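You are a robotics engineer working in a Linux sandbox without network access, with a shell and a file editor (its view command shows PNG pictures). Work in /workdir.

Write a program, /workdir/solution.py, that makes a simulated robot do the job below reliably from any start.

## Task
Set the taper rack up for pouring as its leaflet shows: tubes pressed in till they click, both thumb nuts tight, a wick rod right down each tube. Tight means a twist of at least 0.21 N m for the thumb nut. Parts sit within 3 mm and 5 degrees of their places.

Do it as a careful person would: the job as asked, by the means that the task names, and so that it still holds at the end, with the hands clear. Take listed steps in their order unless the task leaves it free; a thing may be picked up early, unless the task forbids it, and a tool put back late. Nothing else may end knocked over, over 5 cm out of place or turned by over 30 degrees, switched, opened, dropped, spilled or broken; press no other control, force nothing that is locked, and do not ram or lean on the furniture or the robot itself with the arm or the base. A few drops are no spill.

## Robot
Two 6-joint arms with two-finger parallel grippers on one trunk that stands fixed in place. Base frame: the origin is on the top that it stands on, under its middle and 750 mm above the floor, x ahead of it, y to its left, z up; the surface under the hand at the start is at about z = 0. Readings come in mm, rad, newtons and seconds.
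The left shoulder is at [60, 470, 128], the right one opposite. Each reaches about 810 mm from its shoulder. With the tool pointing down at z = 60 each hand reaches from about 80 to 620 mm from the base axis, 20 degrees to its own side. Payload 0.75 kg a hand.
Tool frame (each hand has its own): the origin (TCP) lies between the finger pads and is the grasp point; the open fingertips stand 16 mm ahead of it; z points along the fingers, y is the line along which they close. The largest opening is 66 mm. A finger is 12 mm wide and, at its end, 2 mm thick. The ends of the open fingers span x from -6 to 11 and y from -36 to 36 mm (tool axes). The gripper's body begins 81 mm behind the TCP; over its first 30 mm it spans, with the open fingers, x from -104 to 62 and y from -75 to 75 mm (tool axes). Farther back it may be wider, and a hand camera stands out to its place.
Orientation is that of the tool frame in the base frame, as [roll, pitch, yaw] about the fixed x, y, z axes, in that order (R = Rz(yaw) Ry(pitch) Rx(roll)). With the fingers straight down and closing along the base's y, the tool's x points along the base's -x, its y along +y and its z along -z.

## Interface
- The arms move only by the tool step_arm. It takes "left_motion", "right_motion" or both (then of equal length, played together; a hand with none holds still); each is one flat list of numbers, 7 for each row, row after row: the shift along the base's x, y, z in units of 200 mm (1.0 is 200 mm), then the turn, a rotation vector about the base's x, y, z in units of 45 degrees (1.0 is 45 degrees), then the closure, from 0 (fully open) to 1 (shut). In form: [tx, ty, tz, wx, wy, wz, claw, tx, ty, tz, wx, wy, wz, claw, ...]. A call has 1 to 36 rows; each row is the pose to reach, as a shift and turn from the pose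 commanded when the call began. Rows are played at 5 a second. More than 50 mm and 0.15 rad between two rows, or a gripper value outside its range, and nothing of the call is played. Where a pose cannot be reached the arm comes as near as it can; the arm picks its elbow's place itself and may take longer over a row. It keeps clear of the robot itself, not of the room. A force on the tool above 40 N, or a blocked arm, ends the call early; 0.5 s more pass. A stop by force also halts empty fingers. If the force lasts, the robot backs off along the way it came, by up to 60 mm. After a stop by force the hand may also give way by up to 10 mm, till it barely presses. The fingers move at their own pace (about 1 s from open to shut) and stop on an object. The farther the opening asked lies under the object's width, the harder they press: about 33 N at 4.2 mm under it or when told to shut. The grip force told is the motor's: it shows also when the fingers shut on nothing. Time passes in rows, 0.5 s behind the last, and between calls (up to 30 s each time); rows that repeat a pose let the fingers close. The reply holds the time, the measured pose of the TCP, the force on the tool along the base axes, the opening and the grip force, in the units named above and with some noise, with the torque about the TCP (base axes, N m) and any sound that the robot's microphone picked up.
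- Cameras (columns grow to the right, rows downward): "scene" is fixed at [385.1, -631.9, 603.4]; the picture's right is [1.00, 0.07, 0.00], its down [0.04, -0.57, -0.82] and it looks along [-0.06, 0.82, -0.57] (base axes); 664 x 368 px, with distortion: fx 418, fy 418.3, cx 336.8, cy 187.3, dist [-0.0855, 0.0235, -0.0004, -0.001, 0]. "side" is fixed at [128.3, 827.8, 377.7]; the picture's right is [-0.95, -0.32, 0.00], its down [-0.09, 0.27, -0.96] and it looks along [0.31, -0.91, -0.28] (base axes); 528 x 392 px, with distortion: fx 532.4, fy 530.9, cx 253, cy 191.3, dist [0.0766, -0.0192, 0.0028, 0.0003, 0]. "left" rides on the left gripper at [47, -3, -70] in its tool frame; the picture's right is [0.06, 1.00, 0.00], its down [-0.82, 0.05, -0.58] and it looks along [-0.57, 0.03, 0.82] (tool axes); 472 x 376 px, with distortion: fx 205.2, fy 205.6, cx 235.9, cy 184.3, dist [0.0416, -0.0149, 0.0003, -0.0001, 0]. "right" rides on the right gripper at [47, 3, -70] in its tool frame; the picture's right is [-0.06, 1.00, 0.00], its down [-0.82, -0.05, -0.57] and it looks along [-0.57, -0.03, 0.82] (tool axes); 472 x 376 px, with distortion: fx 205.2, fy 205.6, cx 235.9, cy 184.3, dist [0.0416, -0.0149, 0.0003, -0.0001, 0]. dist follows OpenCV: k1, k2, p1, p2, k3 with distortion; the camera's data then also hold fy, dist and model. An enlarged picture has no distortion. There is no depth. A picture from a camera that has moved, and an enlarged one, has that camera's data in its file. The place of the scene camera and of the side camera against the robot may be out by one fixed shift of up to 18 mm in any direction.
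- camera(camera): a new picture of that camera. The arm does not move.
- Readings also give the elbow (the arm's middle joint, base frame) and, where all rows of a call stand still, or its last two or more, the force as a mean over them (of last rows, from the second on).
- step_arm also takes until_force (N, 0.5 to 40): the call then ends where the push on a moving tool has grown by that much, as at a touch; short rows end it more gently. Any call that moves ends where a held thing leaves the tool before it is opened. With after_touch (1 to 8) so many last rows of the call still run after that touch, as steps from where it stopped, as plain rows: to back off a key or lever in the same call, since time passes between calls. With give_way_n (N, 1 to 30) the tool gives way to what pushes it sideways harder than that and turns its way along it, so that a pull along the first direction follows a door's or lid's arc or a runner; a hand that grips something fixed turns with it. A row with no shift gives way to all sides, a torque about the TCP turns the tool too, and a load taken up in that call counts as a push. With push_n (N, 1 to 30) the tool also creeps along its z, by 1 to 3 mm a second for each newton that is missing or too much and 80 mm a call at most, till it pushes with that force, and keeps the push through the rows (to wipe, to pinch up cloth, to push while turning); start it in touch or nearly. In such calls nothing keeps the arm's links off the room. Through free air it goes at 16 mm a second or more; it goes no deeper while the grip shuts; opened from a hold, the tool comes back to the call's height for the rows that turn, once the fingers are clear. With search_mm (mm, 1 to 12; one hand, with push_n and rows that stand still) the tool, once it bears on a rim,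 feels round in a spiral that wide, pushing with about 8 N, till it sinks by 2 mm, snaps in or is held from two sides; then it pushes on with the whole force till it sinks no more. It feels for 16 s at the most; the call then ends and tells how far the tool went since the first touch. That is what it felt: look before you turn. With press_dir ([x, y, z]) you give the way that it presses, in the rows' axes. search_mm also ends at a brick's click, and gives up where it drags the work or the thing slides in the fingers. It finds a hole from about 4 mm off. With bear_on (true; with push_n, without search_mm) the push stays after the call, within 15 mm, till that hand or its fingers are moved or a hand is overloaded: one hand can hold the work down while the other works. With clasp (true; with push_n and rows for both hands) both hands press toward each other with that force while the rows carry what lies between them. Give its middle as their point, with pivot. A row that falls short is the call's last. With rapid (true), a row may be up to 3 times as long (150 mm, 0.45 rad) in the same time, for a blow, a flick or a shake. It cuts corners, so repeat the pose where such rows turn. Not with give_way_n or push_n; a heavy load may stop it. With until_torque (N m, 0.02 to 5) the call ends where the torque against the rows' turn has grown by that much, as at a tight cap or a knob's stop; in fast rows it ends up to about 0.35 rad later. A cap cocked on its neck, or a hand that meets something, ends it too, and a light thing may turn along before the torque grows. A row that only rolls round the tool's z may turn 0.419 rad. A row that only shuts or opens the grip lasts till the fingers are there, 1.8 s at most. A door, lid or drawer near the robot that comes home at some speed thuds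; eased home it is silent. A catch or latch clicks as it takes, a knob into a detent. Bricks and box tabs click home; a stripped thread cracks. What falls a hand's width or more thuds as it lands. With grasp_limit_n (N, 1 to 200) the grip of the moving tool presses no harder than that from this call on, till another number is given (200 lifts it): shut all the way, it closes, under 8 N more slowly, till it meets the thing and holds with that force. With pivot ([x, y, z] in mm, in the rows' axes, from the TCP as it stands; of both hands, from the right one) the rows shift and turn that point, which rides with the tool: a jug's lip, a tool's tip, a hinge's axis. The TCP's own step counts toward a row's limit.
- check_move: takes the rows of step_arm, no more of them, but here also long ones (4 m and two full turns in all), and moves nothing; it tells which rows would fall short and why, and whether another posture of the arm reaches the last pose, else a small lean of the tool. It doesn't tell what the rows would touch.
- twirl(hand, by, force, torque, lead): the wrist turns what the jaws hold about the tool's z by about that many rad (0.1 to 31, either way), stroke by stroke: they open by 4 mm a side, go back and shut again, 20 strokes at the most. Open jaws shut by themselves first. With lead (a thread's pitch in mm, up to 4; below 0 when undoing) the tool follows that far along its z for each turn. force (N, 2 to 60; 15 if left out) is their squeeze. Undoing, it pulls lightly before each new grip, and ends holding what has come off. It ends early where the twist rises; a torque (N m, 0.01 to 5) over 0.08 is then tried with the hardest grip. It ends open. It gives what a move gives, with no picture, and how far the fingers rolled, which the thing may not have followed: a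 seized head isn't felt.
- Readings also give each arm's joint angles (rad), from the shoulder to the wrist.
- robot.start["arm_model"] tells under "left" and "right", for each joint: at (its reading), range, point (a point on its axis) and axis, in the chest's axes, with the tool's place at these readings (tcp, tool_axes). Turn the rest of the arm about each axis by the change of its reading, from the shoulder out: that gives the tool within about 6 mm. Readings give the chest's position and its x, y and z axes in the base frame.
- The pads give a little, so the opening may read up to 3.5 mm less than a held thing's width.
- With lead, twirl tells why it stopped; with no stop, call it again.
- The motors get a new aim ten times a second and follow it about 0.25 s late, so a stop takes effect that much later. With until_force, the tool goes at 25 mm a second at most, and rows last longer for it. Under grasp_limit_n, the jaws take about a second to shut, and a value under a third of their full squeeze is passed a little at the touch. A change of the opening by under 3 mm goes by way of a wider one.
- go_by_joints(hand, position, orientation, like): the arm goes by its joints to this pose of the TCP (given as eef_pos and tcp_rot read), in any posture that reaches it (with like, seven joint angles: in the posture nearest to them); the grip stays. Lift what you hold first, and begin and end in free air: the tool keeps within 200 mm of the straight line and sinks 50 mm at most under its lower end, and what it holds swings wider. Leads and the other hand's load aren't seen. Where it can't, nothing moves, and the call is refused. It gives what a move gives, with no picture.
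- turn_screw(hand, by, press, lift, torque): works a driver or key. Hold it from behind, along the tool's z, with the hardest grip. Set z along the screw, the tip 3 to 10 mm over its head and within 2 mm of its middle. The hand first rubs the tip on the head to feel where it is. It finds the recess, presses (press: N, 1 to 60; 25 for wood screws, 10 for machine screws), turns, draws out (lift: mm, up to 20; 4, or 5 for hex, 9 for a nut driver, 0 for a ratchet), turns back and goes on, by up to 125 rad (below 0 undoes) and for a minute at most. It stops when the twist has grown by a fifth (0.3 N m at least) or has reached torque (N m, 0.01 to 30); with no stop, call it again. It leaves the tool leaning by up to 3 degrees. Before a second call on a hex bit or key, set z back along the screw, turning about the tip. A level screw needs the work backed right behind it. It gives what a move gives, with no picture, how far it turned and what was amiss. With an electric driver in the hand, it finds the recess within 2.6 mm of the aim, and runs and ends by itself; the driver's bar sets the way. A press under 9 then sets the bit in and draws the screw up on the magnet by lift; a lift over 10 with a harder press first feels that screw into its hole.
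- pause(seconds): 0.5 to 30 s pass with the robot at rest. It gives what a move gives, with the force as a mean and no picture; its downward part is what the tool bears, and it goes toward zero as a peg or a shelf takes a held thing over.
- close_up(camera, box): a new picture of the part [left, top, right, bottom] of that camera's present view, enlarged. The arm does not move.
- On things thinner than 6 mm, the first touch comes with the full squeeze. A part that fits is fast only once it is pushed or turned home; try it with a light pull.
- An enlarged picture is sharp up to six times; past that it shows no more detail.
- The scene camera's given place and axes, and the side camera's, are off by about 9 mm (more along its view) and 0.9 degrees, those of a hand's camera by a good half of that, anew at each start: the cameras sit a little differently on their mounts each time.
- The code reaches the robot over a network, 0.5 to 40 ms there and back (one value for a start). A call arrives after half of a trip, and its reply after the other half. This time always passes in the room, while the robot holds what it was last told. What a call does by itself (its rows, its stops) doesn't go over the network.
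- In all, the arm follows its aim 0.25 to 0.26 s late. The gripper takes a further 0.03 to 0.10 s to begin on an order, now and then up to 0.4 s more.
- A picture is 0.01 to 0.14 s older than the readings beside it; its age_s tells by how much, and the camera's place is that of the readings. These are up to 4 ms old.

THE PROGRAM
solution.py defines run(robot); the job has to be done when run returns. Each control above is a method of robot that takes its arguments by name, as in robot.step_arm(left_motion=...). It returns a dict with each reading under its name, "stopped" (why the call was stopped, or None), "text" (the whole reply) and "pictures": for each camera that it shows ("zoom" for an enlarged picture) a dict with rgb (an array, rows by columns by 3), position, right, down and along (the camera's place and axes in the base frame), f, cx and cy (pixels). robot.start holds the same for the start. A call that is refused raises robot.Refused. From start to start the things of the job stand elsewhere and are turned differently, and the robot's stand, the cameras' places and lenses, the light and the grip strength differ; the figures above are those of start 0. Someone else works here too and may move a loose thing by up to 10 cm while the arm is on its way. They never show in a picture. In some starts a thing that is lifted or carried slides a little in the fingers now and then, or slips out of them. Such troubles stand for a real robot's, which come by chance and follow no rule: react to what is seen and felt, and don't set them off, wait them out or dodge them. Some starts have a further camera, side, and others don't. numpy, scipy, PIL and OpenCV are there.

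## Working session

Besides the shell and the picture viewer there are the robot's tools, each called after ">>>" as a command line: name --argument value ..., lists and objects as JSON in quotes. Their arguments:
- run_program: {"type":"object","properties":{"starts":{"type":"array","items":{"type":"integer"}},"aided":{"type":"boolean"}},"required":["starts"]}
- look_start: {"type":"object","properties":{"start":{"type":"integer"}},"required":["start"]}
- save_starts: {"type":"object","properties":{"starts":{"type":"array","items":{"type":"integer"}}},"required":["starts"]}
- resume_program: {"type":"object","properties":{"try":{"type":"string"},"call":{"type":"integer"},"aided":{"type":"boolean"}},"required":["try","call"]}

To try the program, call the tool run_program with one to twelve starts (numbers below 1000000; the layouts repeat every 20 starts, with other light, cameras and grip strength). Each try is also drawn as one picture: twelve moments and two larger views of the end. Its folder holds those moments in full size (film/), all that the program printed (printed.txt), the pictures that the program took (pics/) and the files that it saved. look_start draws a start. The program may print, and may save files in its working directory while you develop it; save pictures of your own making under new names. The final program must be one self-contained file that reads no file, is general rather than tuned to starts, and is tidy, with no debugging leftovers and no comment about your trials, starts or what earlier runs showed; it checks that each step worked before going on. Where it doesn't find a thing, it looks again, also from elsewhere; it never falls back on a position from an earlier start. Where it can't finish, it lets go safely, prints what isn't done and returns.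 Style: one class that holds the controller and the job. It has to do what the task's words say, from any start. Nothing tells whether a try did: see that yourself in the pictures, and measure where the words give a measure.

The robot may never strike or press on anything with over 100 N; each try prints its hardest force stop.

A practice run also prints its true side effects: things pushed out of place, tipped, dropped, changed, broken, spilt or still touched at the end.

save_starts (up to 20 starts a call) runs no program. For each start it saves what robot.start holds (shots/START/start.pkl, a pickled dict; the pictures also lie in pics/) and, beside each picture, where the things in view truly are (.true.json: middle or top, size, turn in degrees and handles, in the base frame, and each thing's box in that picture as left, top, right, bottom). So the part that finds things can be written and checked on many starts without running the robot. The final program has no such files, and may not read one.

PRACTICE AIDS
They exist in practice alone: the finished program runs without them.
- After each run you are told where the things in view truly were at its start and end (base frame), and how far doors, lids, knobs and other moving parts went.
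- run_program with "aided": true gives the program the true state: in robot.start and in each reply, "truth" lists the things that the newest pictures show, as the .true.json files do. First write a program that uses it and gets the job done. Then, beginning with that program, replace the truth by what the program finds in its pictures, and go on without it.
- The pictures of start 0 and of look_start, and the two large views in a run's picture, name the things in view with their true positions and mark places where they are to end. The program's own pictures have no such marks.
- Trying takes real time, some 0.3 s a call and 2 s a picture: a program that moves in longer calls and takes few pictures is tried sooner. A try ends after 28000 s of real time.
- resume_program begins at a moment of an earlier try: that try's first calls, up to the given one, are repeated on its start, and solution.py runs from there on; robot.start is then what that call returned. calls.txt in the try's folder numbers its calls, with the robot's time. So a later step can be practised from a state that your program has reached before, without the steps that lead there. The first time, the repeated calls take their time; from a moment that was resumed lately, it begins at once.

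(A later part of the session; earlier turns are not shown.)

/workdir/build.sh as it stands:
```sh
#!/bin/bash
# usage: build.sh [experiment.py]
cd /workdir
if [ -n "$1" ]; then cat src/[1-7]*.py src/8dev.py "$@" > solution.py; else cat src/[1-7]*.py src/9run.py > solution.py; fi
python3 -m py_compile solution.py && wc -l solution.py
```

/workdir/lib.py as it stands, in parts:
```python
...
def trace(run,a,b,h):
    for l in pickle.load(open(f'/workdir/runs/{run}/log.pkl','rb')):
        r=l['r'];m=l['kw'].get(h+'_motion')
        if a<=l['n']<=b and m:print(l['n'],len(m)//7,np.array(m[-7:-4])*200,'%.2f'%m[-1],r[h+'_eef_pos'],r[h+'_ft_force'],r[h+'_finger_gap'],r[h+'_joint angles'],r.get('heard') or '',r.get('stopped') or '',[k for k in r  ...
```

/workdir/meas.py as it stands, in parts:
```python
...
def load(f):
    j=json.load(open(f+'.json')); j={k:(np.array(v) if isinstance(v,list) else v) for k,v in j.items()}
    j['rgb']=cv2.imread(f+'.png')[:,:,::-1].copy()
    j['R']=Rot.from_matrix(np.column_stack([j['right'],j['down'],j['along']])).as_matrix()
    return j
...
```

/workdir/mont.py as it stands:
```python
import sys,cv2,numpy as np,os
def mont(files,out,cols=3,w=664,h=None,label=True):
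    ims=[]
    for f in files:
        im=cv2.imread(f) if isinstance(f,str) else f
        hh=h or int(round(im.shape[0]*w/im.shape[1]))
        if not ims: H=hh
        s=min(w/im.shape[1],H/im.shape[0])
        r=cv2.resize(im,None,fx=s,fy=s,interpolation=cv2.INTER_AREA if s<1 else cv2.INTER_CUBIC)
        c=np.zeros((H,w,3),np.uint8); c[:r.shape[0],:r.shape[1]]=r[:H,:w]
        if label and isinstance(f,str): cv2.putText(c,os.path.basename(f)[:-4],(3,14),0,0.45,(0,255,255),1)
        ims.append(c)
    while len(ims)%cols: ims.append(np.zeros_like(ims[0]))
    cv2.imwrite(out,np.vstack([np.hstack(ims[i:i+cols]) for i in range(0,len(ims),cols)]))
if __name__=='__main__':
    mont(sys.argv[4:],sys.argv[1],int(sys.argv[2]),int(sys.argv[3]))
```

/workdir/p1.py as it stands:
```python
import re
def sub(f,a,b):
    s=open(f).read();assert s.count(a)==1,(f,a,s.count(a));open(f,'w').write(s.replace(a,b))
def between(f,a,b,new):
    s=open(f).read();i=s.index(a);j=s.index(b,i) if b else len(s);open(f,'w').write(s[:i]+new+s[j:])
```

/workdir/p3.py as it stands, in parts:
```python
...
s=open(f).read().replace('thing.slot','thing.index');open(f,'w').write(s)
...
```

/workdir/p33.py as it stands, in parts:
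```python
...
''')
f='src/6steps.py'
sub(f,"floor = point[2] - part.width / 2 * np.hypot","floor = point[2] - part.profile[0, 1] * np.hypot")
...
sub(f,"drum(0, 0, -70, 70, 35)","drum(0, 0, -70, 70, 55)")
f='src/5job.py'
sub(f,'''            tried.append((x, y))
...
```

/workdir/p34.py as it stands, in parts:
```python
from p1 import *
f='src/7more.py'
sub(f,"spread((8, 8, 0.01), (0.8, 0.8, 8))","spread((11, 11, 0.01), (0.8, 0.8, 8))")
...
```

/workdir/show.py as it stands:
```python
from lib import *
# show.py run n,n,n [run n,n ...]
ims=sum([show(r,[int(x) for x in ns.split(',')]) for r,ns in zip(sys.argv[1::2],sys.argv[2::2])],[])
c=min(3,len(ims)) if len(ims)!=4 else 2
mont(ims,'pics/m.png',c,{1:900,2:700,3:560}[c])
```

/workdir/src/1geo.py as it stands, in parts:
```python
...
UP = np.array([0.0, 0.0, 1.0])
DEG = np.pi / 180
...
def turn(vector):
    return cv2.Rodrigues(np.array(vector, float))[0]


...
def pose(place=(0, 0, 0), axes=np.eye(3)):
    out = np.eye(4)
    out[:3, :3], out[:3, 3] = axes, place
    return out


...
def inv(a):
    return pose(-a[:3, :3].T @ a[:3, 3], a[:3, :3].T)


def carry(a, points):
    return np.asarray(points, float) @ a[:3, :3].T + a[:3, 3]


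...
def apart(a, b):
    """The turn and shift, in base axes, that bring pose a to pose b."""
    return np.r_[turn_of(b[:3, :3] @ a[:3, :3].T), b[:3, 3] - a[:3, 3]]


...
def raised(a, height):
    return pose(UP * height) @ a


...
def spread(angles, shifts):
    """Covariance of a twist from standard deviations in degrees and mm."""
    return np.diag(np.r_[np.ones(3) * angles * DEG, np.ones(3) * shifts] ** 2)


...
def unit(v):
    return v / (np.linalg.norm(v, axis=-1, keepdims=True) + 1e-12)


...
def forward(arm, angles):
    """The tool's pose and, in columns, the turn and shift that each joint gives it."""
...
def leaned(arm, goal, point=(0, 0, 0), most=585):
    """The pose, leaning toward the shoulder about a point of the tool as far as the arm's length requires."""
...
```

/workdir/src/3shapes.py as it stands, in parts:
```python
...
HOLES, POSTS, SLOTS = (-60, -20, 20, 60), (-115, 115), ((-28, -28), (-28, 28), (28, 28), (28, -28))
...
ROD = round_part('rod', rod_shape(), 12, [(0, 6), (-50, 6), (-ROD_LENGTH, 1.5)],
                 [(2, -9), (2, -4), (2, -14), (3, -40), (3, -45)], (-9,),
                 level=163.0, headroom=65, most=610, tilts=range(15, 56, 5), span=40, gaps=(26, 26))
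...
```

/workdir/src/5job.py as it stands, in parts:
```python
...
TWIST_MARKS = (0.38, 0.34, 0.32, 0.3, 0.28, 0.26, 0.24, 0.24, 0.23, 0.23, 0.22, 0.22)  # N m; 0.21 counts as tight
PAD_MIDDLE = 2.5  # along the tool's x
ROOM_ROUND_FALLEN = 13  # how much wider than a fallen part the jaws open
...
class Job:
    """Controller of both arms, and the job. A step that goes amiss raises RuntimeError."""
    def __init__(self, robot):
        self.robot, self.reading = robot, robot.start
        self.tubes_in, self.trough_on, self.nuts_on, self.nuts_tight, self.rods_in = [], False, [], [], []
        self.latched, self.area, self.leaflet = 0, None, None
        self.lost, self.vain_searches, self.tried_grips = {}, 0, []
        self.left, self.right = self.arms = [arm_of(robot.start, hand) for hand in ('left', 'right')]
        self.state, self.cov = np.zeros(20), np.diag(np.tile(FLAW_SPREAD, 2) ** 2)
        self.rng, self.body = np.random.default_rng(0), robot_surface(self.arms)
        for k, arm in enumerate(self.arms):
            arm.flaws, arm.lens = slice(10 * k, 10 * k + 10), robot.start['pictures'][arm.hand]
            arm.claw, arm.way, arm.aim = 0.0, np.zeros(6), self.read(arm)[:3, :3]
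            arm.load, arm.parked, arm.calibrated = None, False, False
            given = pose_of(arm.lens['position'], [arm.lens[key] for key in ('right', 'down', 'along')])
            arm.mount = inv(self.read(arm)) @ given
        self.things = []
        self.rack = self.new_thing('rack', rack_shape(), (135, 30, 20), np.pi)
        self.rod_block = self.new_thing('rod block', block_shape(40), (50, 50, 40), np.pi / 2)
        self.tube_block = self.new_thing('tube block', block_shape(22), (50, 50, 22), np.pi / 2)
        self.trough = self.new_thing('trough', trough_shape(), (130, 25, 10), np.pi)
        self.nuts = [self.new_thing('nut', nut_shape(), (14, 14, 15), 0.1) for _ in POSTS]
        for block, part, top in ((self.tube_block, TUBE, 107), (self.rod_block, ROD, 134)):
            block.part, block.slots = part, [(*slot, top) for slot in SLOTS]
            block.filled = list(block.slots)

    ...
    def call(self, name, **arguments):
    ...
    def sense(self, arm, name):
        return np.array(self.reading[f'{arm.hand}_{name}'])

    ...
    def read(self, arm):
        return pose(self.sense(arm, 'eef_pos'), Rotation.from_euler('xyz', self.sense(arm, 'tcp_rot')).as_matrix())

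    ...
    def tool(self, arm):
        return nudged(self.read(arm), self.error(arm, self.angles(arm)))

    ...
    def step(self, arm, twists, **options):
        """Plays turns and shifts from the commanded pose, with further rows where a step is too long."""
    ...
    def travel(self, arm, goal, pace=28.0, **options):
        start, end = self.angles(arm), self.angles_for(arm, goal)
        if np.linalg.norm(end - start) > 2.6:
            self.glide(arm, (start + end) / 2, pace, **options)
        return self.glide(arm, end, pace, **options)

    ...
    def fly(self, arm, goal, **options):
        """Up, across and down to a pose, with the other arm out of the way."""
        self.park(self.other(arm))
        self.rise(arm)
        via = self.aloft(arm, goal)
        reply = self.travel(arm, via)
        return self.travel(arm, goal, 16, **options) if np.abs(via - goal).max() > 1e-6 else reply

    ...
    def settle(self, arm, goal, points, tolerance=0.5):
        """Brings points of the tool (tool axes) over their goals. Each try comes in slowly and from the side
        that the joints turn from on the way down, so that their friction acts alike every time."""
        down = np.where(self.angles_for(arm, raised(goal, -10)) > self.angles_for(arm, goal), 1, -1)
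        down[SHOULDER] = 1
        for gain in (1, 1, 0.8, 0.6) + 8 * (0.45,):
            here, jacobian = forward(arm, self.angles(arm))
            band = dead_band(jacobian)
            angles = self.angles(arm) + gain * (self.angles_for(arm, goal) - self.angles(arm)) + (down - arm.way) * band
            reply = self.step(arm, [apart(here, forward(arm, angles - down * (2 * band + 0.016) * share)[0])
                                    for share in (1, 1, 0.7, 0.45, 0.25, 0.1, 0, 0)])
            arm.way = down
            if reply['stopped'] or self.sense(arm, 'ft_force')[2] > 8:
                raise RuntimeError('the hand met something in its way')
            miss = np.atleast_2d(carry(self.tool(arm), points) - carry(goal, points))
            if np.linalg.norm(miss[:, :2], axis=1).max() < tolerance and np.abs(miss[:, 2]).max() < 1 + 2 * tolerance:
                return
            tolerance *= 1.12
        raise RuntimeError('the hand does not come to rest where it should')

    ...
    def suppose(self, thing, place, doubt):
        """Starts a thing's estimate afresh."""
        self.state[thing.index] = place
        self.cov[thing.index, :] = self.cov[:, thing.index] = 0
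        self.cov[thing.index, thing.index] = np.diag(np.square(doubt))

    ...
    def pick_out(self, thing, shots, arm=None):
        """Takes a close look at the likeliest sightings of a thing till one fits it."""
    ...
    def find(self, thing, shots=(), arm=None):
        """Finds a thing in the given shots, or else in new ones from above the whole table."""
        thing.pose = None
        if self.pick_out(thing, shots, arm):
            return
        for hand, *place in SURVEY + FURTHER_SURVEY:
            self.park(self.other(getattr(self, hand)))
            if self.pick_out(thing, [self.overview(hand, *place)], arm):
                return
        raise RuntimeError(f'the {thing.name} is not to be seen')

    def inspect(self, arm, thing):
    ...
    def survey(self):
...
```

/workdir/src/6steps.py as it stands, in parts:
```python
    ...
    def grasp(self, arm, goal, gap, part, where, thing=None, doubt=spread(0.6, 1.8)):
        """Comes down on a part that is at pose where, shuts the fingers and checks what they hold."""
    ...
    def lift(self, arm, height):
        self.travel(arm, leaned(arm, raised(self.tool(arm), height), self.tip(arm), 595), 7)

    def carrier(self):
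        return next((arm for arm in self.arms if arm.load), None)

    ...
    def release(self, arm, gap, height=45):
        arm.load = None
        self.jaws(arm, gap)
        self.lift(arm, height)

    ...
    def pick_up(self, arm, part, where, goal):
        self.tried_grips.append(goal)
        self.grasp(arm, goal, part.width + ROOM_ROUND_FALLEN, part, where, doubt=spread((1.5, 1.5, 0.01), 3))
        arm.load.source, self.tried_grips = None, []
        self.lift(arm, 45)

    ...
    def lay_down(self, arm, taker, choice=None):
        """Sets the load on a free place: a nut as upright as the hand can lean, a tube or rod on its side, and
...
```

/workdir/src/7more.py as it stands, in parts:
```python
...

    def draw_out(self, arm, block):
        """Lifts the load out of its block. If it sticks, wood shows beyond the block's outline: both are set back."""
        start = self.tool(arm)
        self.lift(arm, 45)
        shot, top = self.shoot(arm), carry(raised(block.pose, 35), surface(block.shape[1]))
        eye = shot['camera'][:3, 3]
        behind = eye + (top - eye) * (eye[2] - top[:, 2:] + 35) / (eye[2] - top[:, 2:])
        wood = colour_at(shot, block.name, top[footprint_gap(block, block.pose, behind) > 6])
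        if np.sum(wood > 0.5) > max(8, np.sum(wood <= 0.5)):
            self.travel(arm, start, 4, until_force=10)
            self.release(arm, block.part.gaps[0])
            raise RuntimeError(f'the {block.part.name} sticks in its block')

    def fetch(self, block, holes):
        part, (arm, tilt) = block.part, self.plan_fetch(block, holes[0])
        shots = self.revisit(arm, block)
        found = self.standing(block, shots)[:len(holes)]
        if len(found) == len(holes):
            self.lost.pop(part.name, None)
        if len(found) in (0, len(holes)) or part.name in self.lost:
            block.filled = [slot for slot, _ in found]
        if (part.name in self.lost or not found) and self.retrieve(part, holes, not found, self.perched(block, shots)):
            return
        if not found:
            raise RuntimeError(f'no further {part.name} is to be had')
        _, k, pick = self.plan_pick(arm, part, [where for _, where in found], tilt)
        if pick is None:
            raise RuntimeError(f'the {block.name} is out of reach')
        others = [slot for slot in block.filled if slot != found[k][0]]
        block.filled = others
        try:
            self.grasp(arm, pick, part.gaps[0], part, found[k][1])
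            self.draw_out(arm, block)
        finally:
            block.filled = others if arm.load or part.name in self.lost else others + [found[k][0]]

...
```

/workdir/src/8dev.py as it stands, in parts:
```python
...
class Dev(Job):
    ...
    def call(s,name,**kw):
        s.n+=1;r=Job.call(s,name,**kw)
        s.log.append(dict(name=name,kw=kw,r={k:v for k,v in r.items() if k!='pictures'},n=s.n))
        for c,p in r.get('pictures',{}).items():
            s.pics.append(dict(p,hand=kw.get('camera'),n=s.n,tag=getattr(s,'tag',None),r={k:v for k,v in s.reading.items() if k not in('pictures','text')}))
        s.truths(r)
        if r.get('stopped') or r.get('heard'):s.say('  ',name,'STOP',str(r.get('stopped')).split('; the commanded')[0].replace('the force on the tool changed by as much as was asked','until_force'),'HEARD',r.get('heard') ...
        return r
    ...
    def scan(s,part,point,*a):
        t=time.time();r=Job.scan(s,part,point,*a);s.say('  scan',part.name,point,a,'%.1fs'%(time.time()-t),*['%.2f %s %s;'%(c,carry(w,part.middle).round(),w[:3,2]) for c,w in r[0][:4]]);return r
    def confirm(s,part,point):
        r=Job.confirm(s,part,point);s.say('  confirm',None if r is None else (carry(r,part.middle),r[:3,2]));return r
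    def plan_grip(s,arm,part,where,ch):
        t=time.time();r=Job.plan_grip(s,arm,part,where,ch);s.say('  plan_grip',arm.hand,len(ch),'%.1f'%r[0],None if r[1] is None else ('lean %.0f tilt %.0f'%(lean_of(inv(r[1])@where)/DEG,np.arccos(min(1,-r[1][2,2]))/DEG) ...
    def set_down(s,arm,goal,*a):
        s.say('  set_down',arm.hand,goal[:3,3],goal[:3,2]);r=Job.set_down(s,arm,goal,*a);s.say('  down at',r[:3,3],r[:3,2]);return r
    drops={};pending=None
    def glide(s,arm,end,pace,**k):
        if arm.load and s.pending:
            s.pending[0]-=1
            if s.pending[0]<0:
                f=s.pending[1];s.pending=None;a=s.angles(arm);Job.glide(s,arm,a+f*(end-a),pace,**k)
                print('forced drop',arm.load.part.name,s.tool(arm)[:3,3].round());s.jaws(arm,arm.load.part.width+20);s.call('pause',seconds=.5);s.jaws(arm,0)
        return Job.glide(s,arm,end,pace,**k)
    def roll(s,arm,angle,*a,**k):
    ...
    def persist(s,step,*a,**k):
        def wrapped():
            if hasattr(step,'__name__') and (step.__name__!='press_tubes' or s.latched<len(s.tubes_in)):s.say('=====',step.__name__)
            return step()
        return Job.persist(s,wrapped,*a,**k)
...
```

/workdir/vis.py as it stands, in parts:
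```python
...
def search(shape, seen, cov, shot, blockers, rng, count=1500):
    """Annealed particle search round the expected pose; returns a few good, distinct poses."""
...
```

```bash
cd /workdir && export OMP_NUM_THREADS=1 OPENBLAS_NUM_THREADS=1; for r in 158 167 168 165 166 170 171; do echo == $r; grep -v "TRUE\|  spot\|over stud" runs/043_start$r/out.txt | cut -c1-170 | grep -B1 -A5 "^jam" | head -8; done; grep -A14 Traceback runs/043_start158/out.txt | tail -8;  grep -v "TRUE\|  spot\|over stud" runs/043_start169/out.txt | cut -c1-170 | grep -m1 -B4 "sticks"
```

```text
== 158
#191 t314   grasp miss [ 0.39  0.08  0.21 -0.53  1.29 -2.06] held [-7.2   0.18 -9.89]
jam 4
#193 t318   lift 45 [ 0.13 -0.05 -0.65 -0.63 -2.29 43.86] gap 8.5 grip 31.3 F [ 0.2  0.  -4.6]
#195 t319    step_arm STOP None HEARD pop
#196 t322    step_arm STOP None HEARD pop, snap
#198 t322 locate left rack False 0.36 [322.8  112.12  87.81] moved [-0.07 -0.01 -0.07 -0.4  -0.23 -0.59]
#199 t326    step_arm STOP None HEARD snap
== 167
#184 t316   grasp miss [ 0.09 -0.02  0.2   2.7   1.78  3.28] held [-7.54  0.14 -6.21]
jam 5
#186 t319   lift 45 [ 0.36  0.67 -0.82  0.24 -0.75 39.93] gap 8.1 grip 29.4 F [ 1.1  0.2 -5.5]
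#191 t324 locate right rack False 0.37 [422.88  64.17  70.7 ] moved [-0.    0.06 -0.58 -1.4  -1.72 -0.41]
#195 t329 locate right rack False 0.51 [422.88  64.17  70.7 ] moved [ 0.04 -0.1  -0.48 -2.03 -1.16  0.3 ]
#200 t340 locate left rack False 0.35 [116. 420.  96.] moved [  0.16  -0.09  -9.93 129.93 -13.27   1.36]
#203 t346 locate right rack False 0.50 [408.   8.  72.] moved [ 0.07 -0.   -1.95 55.66  2.25  0.67]
== 168
#236 t409   grasp miss [-0.14  0.41  0.29 -0.53  0.41 -0.65] held [-8.26  0.13 -6.72]
jam 5
#238 t412   lift 45 [ 0.38  0.32 -1.07 -0.32 -1.   41.36] gap 7.9 grip 33.1 F [-0.6  0.2 -5.6]
#241 t417    step_arm STOP None HEARD pop, pop, pop, pop, thud
#243 t417 locate right rack True 0.84 [388.17  80.02  86.62] moved [ 0.01  0.2   0.17 -1.25 -2.61 -0.64]
#244 t417   load 0.79 [ 0.31 -0.   -0.   -0.15  0.05  0.45] tip [85.86 -0.89 76.36] lean 48.5
#248 t425   settle 2 [ 0.75 -0.1   2.34] stretch 569 tilt 53
== 165
#171 t285   grasp miss [-0.09  0.14  0.11  0.57 -0.22  2.28] held [-3.04  0.04 -8.1 ]
jam -4
#173 t288   lift 45 [ 0.04 -0.11  0.55  4.28  1.3  45.78] gap 10.0 grip 33.5 F [ 1.  -1.3 -1.6]
#178 t293 locate left rack True 0.83 [313.45 111.08  85.44] moved [-0.75  0.06  0.15 -0.28 -2.29  3.27]
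#179 t293   load 0.76 [-0.24 -0.06 -0.   -0.17 -0.15 -0.9 ] tip [ 48.64   0.13 107.81] lean 24.1
#182 t298   settle 1 [-0.31  0.57 -2.67] stretch 429 tilt 24
#184 t303   descend True [0.04 0.14 0.44 0.03 1.03 0.2 ]
== 166
#196 t324   grasp miss [-0.34 -0.19  0.2  -3.11 -0.8  -0.16] held [-6.97 -0.02 -5.34]
jam 6
#198 t327   lift 45 [ 0.28  0.52 -0.61  0.59 -1.13 44.27] gap 10.2 grip 20.9 F [ 0.6 -0.5 -2.4]
#203 t332 locate right rack True 0.77 [386.13  69.11  87.18] moved [ 0.87  0.13 -0.42 -0.67  1.55 -2.45]
#204 t332   load 0.57 [-0.91  0.2  -0.    0.48 -0.09 -0.83] tip [89.3  -1.82 77.21] lean 49.6
#208 t340   settle 2 [-0.17 -0.72 -2.28] stretch 572 tilt 51
#210 t345   descend True [-0.11 -0.07  0.45 -0.62 -0.11  0.22]
== 170
#195 t322   grasp miss [ 0.13  0.1   0.11  1.36 -0.69 -0.5 ] held [-7.43  0.28 -6.97]
jam -5
#197 t326   lift 45 [-0.31  0.01  0.59 -2.62  0.43 44.56] gap 10.3 grip 33.5 F [ 0.5  0.3 -1.9]
#202 t330 locate right rack True 0.73 [374.64  50.22  99.26] moved [-0.12  0.44  0.26  0.06  1.19 -1.22]
#203 t330   load 0.57 [ 1.14 -0.94 -0.    0.72 -0.83 -0.67] tip [81.7  -0.47 83.04] lean 45.2
#207 t338   settle 2 [-0.5  -0.59 -1.72] stretch 569 tilt 45
#210 t343   descend True [-0.29  0.13 -0.01 -0.95 -0.51 -4.28]
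== 171
#219 t364   grasp miss [-0.18 -0.08 -0.07  0.44  0.8   2.42] held [-4.16  0.14 -6.7 ]
jam 4
#221 t367   lift 45 [-0.45 -0.38  0.01  0.21 -1.81 52.47] gap 10.8 grip 22.3 F [-0.4  0.1 -3.5]
#226 t372 locate left rack True 0.83 [384.71 132.68  77.16] moved [-0.18 -0.2   0.24  0.51 -0.66  2.75]
#227 t372   load 0.73 [-0.19 -0.26  0.   -0.12 -0.24 -1.36] tip [69.27 -1.1  97.36] lean 35.3
#231 t380   settle 2 [-0.93  0.62 -0.3 ] stretch 424 tilt 35
#233 t384   descend True [ 0.12  0.09  0.72  1.31  1.2  -0.  ]
  File "solution.py", line 2072, in run
    self.persist(step)
    ~~~~~~~~~~~~^^^^^^
  File "solution.py", line 2166, in persist
    return Job.persist(s,wrapped,*a,**k)
           ~~~~~~~~~~~^^^^^^^^^^^^^^^^^^
  File "solution.py", line 2048, in persist
    return step()
#45 t61   settle 2 [0.07 0.34 0.09] stretch 368 tilt 0
#47 t65   grasp miss [ 0.27  0.1   0.03  0.75 -0.02  0.09] held [  0.65  -0.03 -15.71]
#48 t67   lift 45 [-0.   -0.01 -0.3  -1.34 -0.8  46.18] gap 20.7 grip 33.0 F [ 0.9 -0.4 -3.1]
#52 t74   lift 45 [ 0.01 -0.15 -0.14  0.61  1.51 46.46] gap 39.3 grip 0.0 F [-0.9 -0.7 -2. ]
Trying again: the tube sticks in its block.
```

```bash
cd /workdir && export OMP_NUM_THREADS=1 OPENBLAS_NUM_THREADS=1; python3 show.py 043_start158 194 043_start167 187 043_start168 239 043_start169 49 043_start166 199 043_start171 222
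```

```text
(no output)
```

View /workdir/pics/m.png

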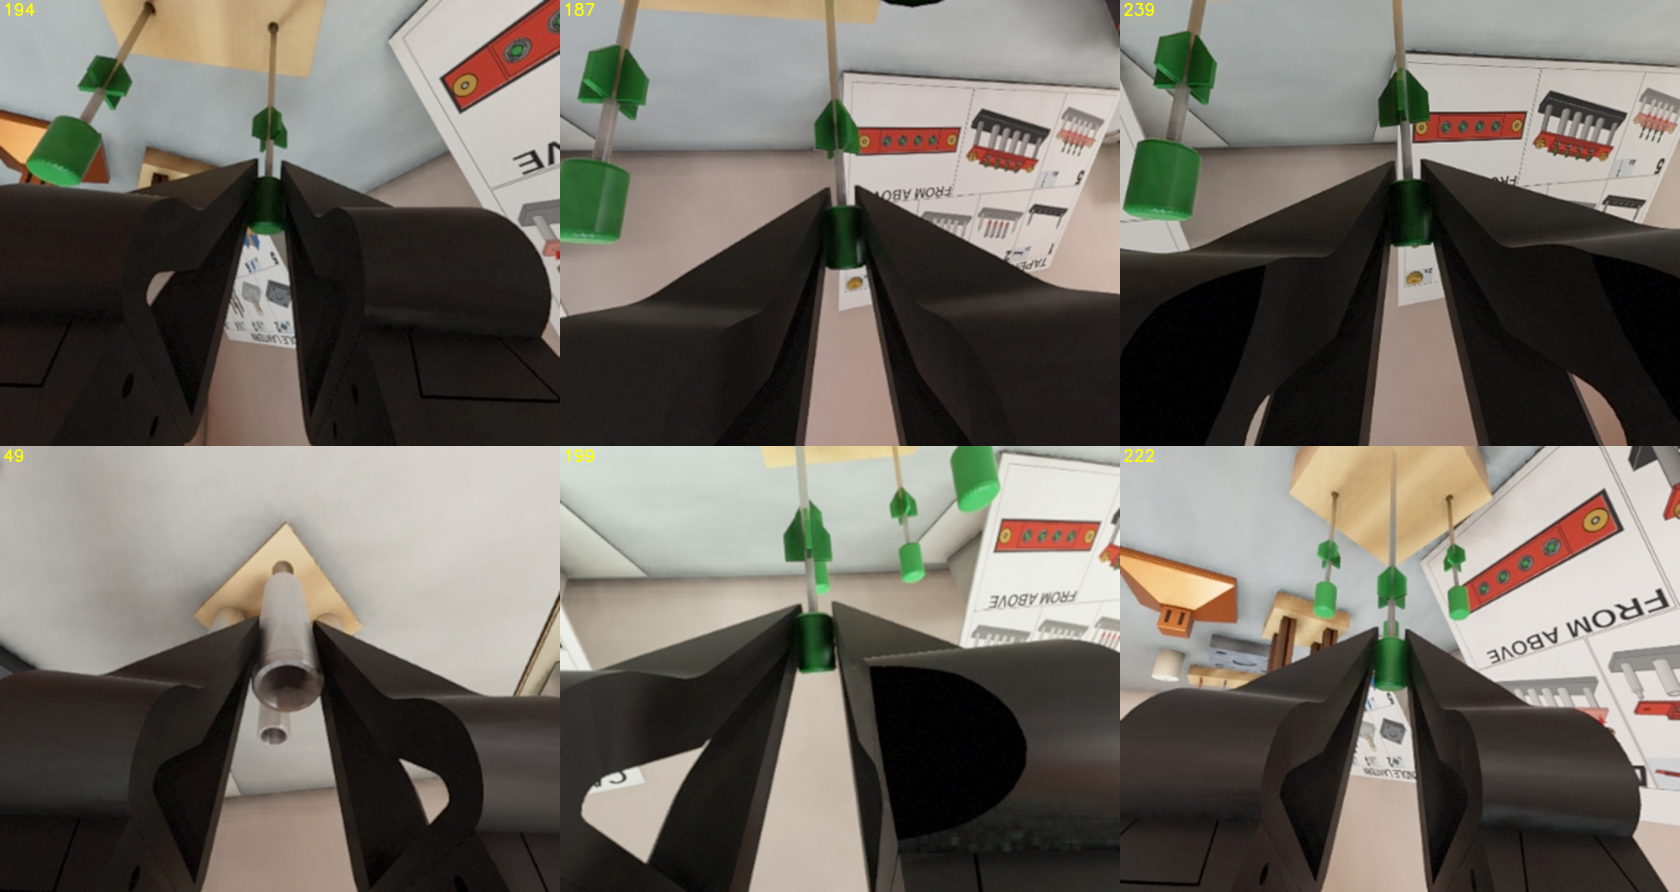

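```bash
cd /workdir && export OMP_NUM_THREADS=1 OPENBLAS_NUM_THREADS=1; cat > z5.py <<'EOF'
import pickle,glob,re,numpy as np
np.set_printoptions(precision=1,suppress=True,linewidth=200)
R={'rod':[],'tube':[]}
for run in sorted(glob.glob('runs/03[5-9]_*')+glob.glob('runs/04*')):
    try:L={l['n']:l for l in pickle.load(open(run+'/log.pkl','rb'))};T=open(run+'/out.txt').read().split('\n')
    except Exception:continue
    T=[t for t in T if 'TRUE' not in t]
    for i,t in enumerate(T):
        if 'grasp miss' in t:
            n=int(t.split()[0][1:]);jam=T[i+1].startswith('jam');u=T[i+1+jam]
            if ' lift 45' not in u:continue
            m=int(u.split()[0][1:]);h='left' if 'left_motion' in L[m]['kw'] else 'right'
            g=L[n]['r'][h+'_finger_gap'];z=L[n]['r'][h+'_eef_pos'][2]
            k='rod' if 5<g<12 and z>100 else 'tube' if 18<g<23 and z>70 else None
            if k:R[k].append((run[5:],h,jam,[L[j]['r'][h+'_ft_force'][2] for j in (n-2,n-1,n,m)],L[m]['r'][h+'_moment'],L[n-1]['r'][h+'_moment']))
for k,v in R.items():
    for h in ('left','right'):
        A=np.array([x[3] for x in v if x[1]==h and not x[2]])
        if len(A):print(k,h,len(A),'mean',A.mean(0),'sd',A.std(0),'lift pct',np.percentile(A[:,3],[0,1,5,50,95,100]),'sum0',np.percentile(A[:,3]+A[:,0],[0,1,5,50,95,100]),'sum1',np.percentile(A[:,3]+A[:,1],[0,1,5,50,95,100]))
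for x in sorted(R['rod'],key=lambda x:x[3][3]+x[3][1])[:14]:print(x[:4])
for x in R['rod']:
    if x[2]:print('jam',x[:4])
EOF
python3 z5.py
```

```text
rod left 14 mean [ 1.1  1.2  2.4 -2.2] sd [0.8 0.5 1.5 0.6] lift pct [-3.5 -3.4 -3.2 -2.2 -1.4 -1.3] sum0 [-2.5 -2.5 -2.4 -1.   0.5  0.8] sum1 [-2.4 -2.4 -2.2 -0.9 -0.2  0.1]
rod right 144 mean [ 1.3  1.5  2.8 -2.4] sd [0.6 0.6 1.2 1.5] lift pct [-18.8  -4.8  -3.5  -2.3  -1.4  -0.7] sum0 [-17.1  -3.8  -2.4  -1.    0.4   1.2] sum1 [-16.3  -3.4  -2.1  -0.6   0.3   1. ]
tube left 206 mean [ 1.4  1.6  4.8 -2.8] sd [0.7 0.5 1.5 0.5] lift pct [-4.2 -3.9 -3.7 -2.8 -2.  -1. ] sum0 [-3.7 -3.2 -2.7 -1.3 -0.2  1.3] sum1 [-3.2 -2.8 -2.3 -1.3 -0.1  0.8]
('042_start159', 'right', False, [1.7, 2.5, 3.4, -18.8])
('043_start168', 'right', True, [0.1, 1.0, 0.7, -5.6])
('043_start167', 'right', True, [1.9, 1.3, 2.1, -5.5])
('043_start158', 'left', True, [0.8, 0.9, 1.8, -4.6])
('042_start158', 'right', False, [1.2, 2.2, 3.5, -5.7])
('041_start143', 'right', False, [1.7, -0.9, -0.4, -2.3])
('040_start132', 'right', False, [1.9, 0.6, 3.9, -3.6])
('040_start127', 'right', False, [0.9, 1.3, 3.2, -3.7])
('041_start146', 'right', False, [2.0, 0.3, 3.2, -2.7])
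('042_start156', 'left', False, [1.3, -0.3, -0.1, -2.1])
('040_start128', 'right', False, [1.7, 1.2, 1.9, -3.4])
('042_start155', 'left', False, [1.0, 1.4, 2.2, -3.5])
('040_start122', 'right', False, [2.1, 1.2, 2.5, -3.3])
('042_start152', 'right', False, [1.0, 0.2, 1.8, -2.3])
jam ('043_start158', 'left', True, [0.8, 0.9, 1.8, -4.6])
jam ('043_start165', 'left', True, [1.3, 1.2, 5.2, -1.6])
jam ('043_start166', 'right', True, [1.8, 0.7, 5.3, -2.4])
jam ('043_start167', 'right', True, [1.9, 1.3, 2.1, -5.5])
jam ('043_start168', 'right', True, [0.1, 1.0, 0.7, -5.6])
jam ('043_start170', 'right', True, [1.1, 1.5, 2.4, -1.9])
jam ('043_start171', 'left', True, [0.8, 2.3, 2.2, -3.5])
```

```bash
cd /workdir && export OMP_NUM_THREADS=1 OPENBLAS_NUM_THREADS=1; grep -v "TRUE\|  spot\|over stud" runs/042_start159/out.txt | cut -c1-170 | grep -B4 -A4 "\-18.8\]"; grep -v "TRUE\|over stud" runs/043_start170/out.txt | cut -c1-170 | grep -B6 -A6 "met something in"; python3 - <<'EOF'
import re,subprocess
from lib import *
T=open('runs/043_start170/out.txt').read()
n=int(re.search(r'met something in its way.\n#(\d+)',T).group(1))
for h in ('right','left'):trace('043_start170',n-6,n+4,h)
EOF
```

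```text
#515 t866   plan_grip left 9 inf None 0.0s
#515 t866   plan_grip right 9 4.3 ('lean 45 tilt 36', array([-8.38,  1.03,  2.28])) 0.0s
#520 t874   settle 1 [0.96 0.09 0.61] stretch 440 tilt 36
#522 t877   grasp miss [ 0.03  0.02  0.22 -1.6  -0.13  1.23] held [-3.48  0.02  7.56]
#523 t879   lift 45 [-2.55  2.38  0.34 -6.81 -0.02 20.09] gap 10.4 grip 32.6 F [  1.5   4.  -18.8]
#528 t888   lean 44.9 -> 42.1 centre [302.48 -92.66 228.23] tilt 4.1
#532 t895 locate right rack True 0.76 [411.62  55.9   87.3 ] moved [-0.15  0.05 -1.03  0.54  1.18  0.07]
#533 t895   load 0.76 [-1.29  0.03  0.    2.46 -0.43 -3.56] tip [ 80.92  -1.79 105.39] lean 42.0
#537 t903   settle 2 [-0.07  0.04 -1.32] stretch 516 tilt 42
#325 t503   plan_grip right 20 18.4 ('lean -85 tilt 7', array([-13.42,  -1.42,  -9.83])) 0.0s
#325 t503   plan_grip left 60 22.5 ('lean -100 tilt 11', array([ -13.02,   -0.01, -104.33])) 0.1s
#325 t503   plan_grip right 60 20.0 ('lean -85 tilt 7', array([-13.96,  -1.47, -80.78])) 0.1s
pick_up 3 [363. -93.   4.] [ 0.7 -0.7  0. ]
#327 t510    step_arm STOP None HEARD pop, pop, pop, pop
#329 t510   spot 0.72 [ 0.35  0.02 -0.    0.45  0.79  0.  ]
Trying again: the hand met something in its way.
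Trying again: the arm does not get where it should.
#332 t515 ===== set_rod
#336 t524 locate left rack True 0.76 [375.81  49.28  99.13] moved [ 0.17  0.27 -0.03  0.15 -0.32  0.2 ]
#338 t524   spot 0.59 [-0.84  0.75  0.   -0.49  0.14  0.23]
seat rod -60 None
#342 t532 locate right rod block True 0.95 [ 347.81 -189.69   68.63] moved [0.01 0.02 0.05 0.16 0.09 0.03]Traceback (most recent call last):
  File "<stdin>", line 4, in <module>
AttributeError: 'NoneType' object has no attribute 'group'
```

```bash
cd /workdir && export OMP_NUM_THREADS=1 OPENBLAS_NUM_THREADS=1; python3 - <<'EOF' | cut -c1-220
from lib import *
trace('043_start170',326,334,'right')
# noise of readings: consecutive still readings
import glob
d=[]
for run in glob.glob('runs/041_*')[:4]:
    L=pickle.load(open(run+'/log.pkl','rb'))
    f=np.array([l['r']['right_ft_force'][2] for l in L[45:110] if 'right_ft_force' in l['r']]);d.append((f.mean().round(2),f.std().round(2)))
print(d)
for run in glob.glob('runs/04[23]_*'):
    L=pickle.load(open(run+'/log.pkl','rb'))
    for i,l in enumerate(L):
        if l['name']=='pause':
            h='left' if 'left_motion' in L[i-1]['kw'] else 'right';print([L[j]['r'][h+'_ft_force'][2] for j in (i-2,i-1,i)],end=' ')
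print();print(l['r']['text'][-300:])
EOF
```

```text
326 12 [-14.18  48.48   4.69] 0.76 [344.2, -87.4, 171.9] [-2.8, -4.1, -1.0] 15.8 [0.916, 0.374, 0.0, 1.246, 0.035, 1.463, -1.585]   []
327 9 [  -2.38   -1.98 -116.07] 0.76 [332.8, -81.4, 68.4] [-8.1, -2.8, 12.2] 14.5 [0.941, 0.429, 0.0, 1.513, 0.047, 1.121, -1.614] pop, pop, pop, pop  []
330 8 [ 11.36  -4.84 -20.3 ] 0.76 [340.6, -77.0, 63.8] [-14.6, -8.3, 28.5] 13.4 [0.935, 0.443, 0.0, 1.506, 0.04, 1.084, -1.595]   []
331 5 [  2.12  -0.92 127.35] 0.76 [356.6, -95.8, 149.9] [1.9, 0.6, -1.7] 15.3 [0.89, 0.38, 0.0, 1.307, 0.024, 1.389, -1.587]   []
332 2 [ 0.17  0.01 22.72] 0.76 [357.5, -94.5, 171.7] [0.1, 0.2, -1.5] 15.3 [0.89, 0.379, 0.0, 1.237, 0.024, 1.461, -1.585]   []
333 26 [ -71.25 -311.78  102.95] 0.76 [286.8, -404.0, 288.7] [1.1, 0.1, -1.6] 15.3 [0.337, -0.34, 0.0, 1.721, -0.065, 1.836, -0.112]   []
[(np.float64(0.23), np.float64(1.31)), (np.float64(0.15), np.float64(2.23)), (np.float64(0.37), np.float64(1.06)), (np.float64(-0.05), np.float64(0.49))]
[-1.5, -0.6, -1.6] [-2.6, -2.4, -2.3] [-2.6, -2.4, -1.7] [-1.9, -1.4, -1.0] [-2.4, -2.7, -0.9] [-1.6, 1.5, 0.0] [-2.6, -1.0, -1.2] [-2.3, 1.4, 1.5] [-2.6, -1.6, -2.6] [-2.4, -1.9, -1.8] [-2.0, -2.2, -1.6] [-2.6, -2.0, -1
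p: 3.1
right_gripper_force: 0.0
right_joint angles: [0.314, -0.384, 0.0, 1.773, -0.035, 1.784, -0.131]
right_elbow: [5.6, -488.5, 429.0]
left joints allow a turn about the tool's z of: [2.967, -2.967]
chest position: [-0.0, -0.0, 127.9]
chest axes: [[1.0, 0.0, 0.0], [0.0, 1.0, 0.0], [0.0, 0.0, 1.0]]
```

```bash
cd /workdir && export OMP_NUM_THREADS=1 OPENBLAS_NUM_THREADS=1; cat > p35.py <<'EOF'
from p1 import *
f='src/7more.py'
between(f,"    def draw_out(self","    def fetch(self",'''    def weigh(self, arm):
        """What the tool bears after a move upward, the joints' friction included."""
        self.call('pause', seconds=1.0)
        return -self.sense(arm, 'ft_force')[2]

    def draw_out(self, arm):
        """Lifts the load out of its block. A rod can stick, which shows in its weight; then both are set back."""
        start = self.tool(arm)
        self.lift(arm, 45)
        if arm.load.part is ROD and self.weigh(arm) > arm.tare + ROD_BLOCK_WEIGHT / 2:
            self.travel(arm, start, 4, until_force=12)
            self.release(arm, ROD.gaps[0])
            arm.tare = max(arm.tare + 0.15, self.weigh(arm))
            raise RuntimeError('the rod sticks in its block')

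''')
sub(f,"self.draw_out(arm, block)","self.draw_out(arm)")
f='src/5job.py'
sub(f,"arm.load, arm.parked, arm.calibrated = None, False, False","arm.load, arm.parked, arm.calibrated, arm.tare = None, False, False, 2.0")
sub(f,"PAD_MIDDLE = ","ROD_BLOCK_WEIGHT = 2.6  # N\nPAD_MIDDLE = ")
sub(f,'''            reply = self.step(arm, [apart(here, forward(arm, angles - down * (2 * band + 0.016) * share)[0])
                                    for share in (1, 1, 0.7, 0.45, 0.25, 0.1, 0, 0)])
            arm.way = down
            if reply['stopped'] or self.sense(arm, 'ft_force')[2] > 8:
''','''            twists = [apart(here, forward(arm, angles - down * (2 * band + 0.016) * share)[0])
                      for share in (1, 1, 0.7, 0.45, 0.25, 0.1, 0, 0)]
            stopped, arm.way = self.step(arm, twists)['stopped'], down
            if stopped or self.sense(arm, 'ft_force')[2] > 8:
                self.step(arm, [-twists[-1] * (not stopped)])
''')
sub(f,'''        thing.pose = None
        if self.pick_out(thing, shots, arm):
            return
''','''        before, place, thing.pose = thing.pose, self.state[thing.index].copy(), None
        if self.pick_out(thing, shots, arm):
            return
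''')
sub(f,'''        raise RuntimeError(f'the {thing.name} is not to be seen')
''','''        self.suppose(thing, place, (10, 10, 0.1))
        if thing is self.rack:  # it stays an obstacle where it last stood
            thing.pose = before
        raise RuntimeError(f'the {thing.name} is not to be seen')
''')
f='src/6steps.py'
sub(f,'''        self.grasp(arm, goal, part.width + ROOM_ROUND_FALLEN, part, where, doubt=spread((1.5, 1.5, 0.01), 3))
''','''        gap = part.width + ROOM_ROUND_FALLEN
        arm.claw = 1 - gap / 66
        if self.fly(arm, leaned(arm, raised(goal, 45)), until_force=10)['stopped'] and self.tool(arm)[2, 3] > goal[2, 3] + 55:
            raise RuntimeError('the hand met something in its way')
        self.grasp(arm, goal, gap, part, where, doubt=spread((1.5, 1.5, 0.01), 3))
''')
f='src/8dev.py'
sub(f,"        s.n+=1;r=Job.call(s,name,**kw)","        if time.time()-s.t0>s.wall:raise TimeoutError\n        s.n+=1;r=Job.call(s,name,**kw)")
sub(f,"    drops={};pending=None","    drops={};pending=None;wall=1500\n    def weigh(s,arm):\n        a=s.sense(arm,'ft_force')[2];r=Job.weigh(s,arm);print('w %s %.1f %.1f'%(arm.hand[0],-a,r));return r")
EOF
python3 p35.py; cat > x_jam.py <<'EOF'
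def experiment(s):
    s.wall=480
    rng=np.random.default_rng(int(abs(s.reading['left_eef_pos'][0]*10+s.reading['right_eef_pos'][1]*100+s.reading['pictures']['left']['rgb'].sum())))
    old=s.draw_out;mode=[0]
    def draw_out(arm):
        m,mode[0]=mode[0],0
        if m==1:
            T=s.tool(arm);a=rng.choice([-1,1,1])*rng.uniform(3,5);pv=pose(carry(T@arm.load.held,(0,0,-110)))
            ax=unit(np.cross(T[:3,1],UP));s.travel(arm,pv@pose(axes=turn(ax*a*DEG))@inv(pv)@T,4);print('jam %.0f'%a)
        if m==2:s.pending=[0,rng.uniform(.55,.85)]
        old(arm)
    s.draw_out=draw_out
    s.survey()
    for k,m in enumerate((1,2,1,1)):
        mode[0]=m
        s.persist(lambda:s.fetch(s.rod_block,list(HOLES[k:])),5)
        a=s.carrier();print('got',k)
        if k<3:s.lay_down(a,a);s.lost.pop('rod',None)
EOF
./build.sh x_jam.py
```

```text
2220 solution.py
```

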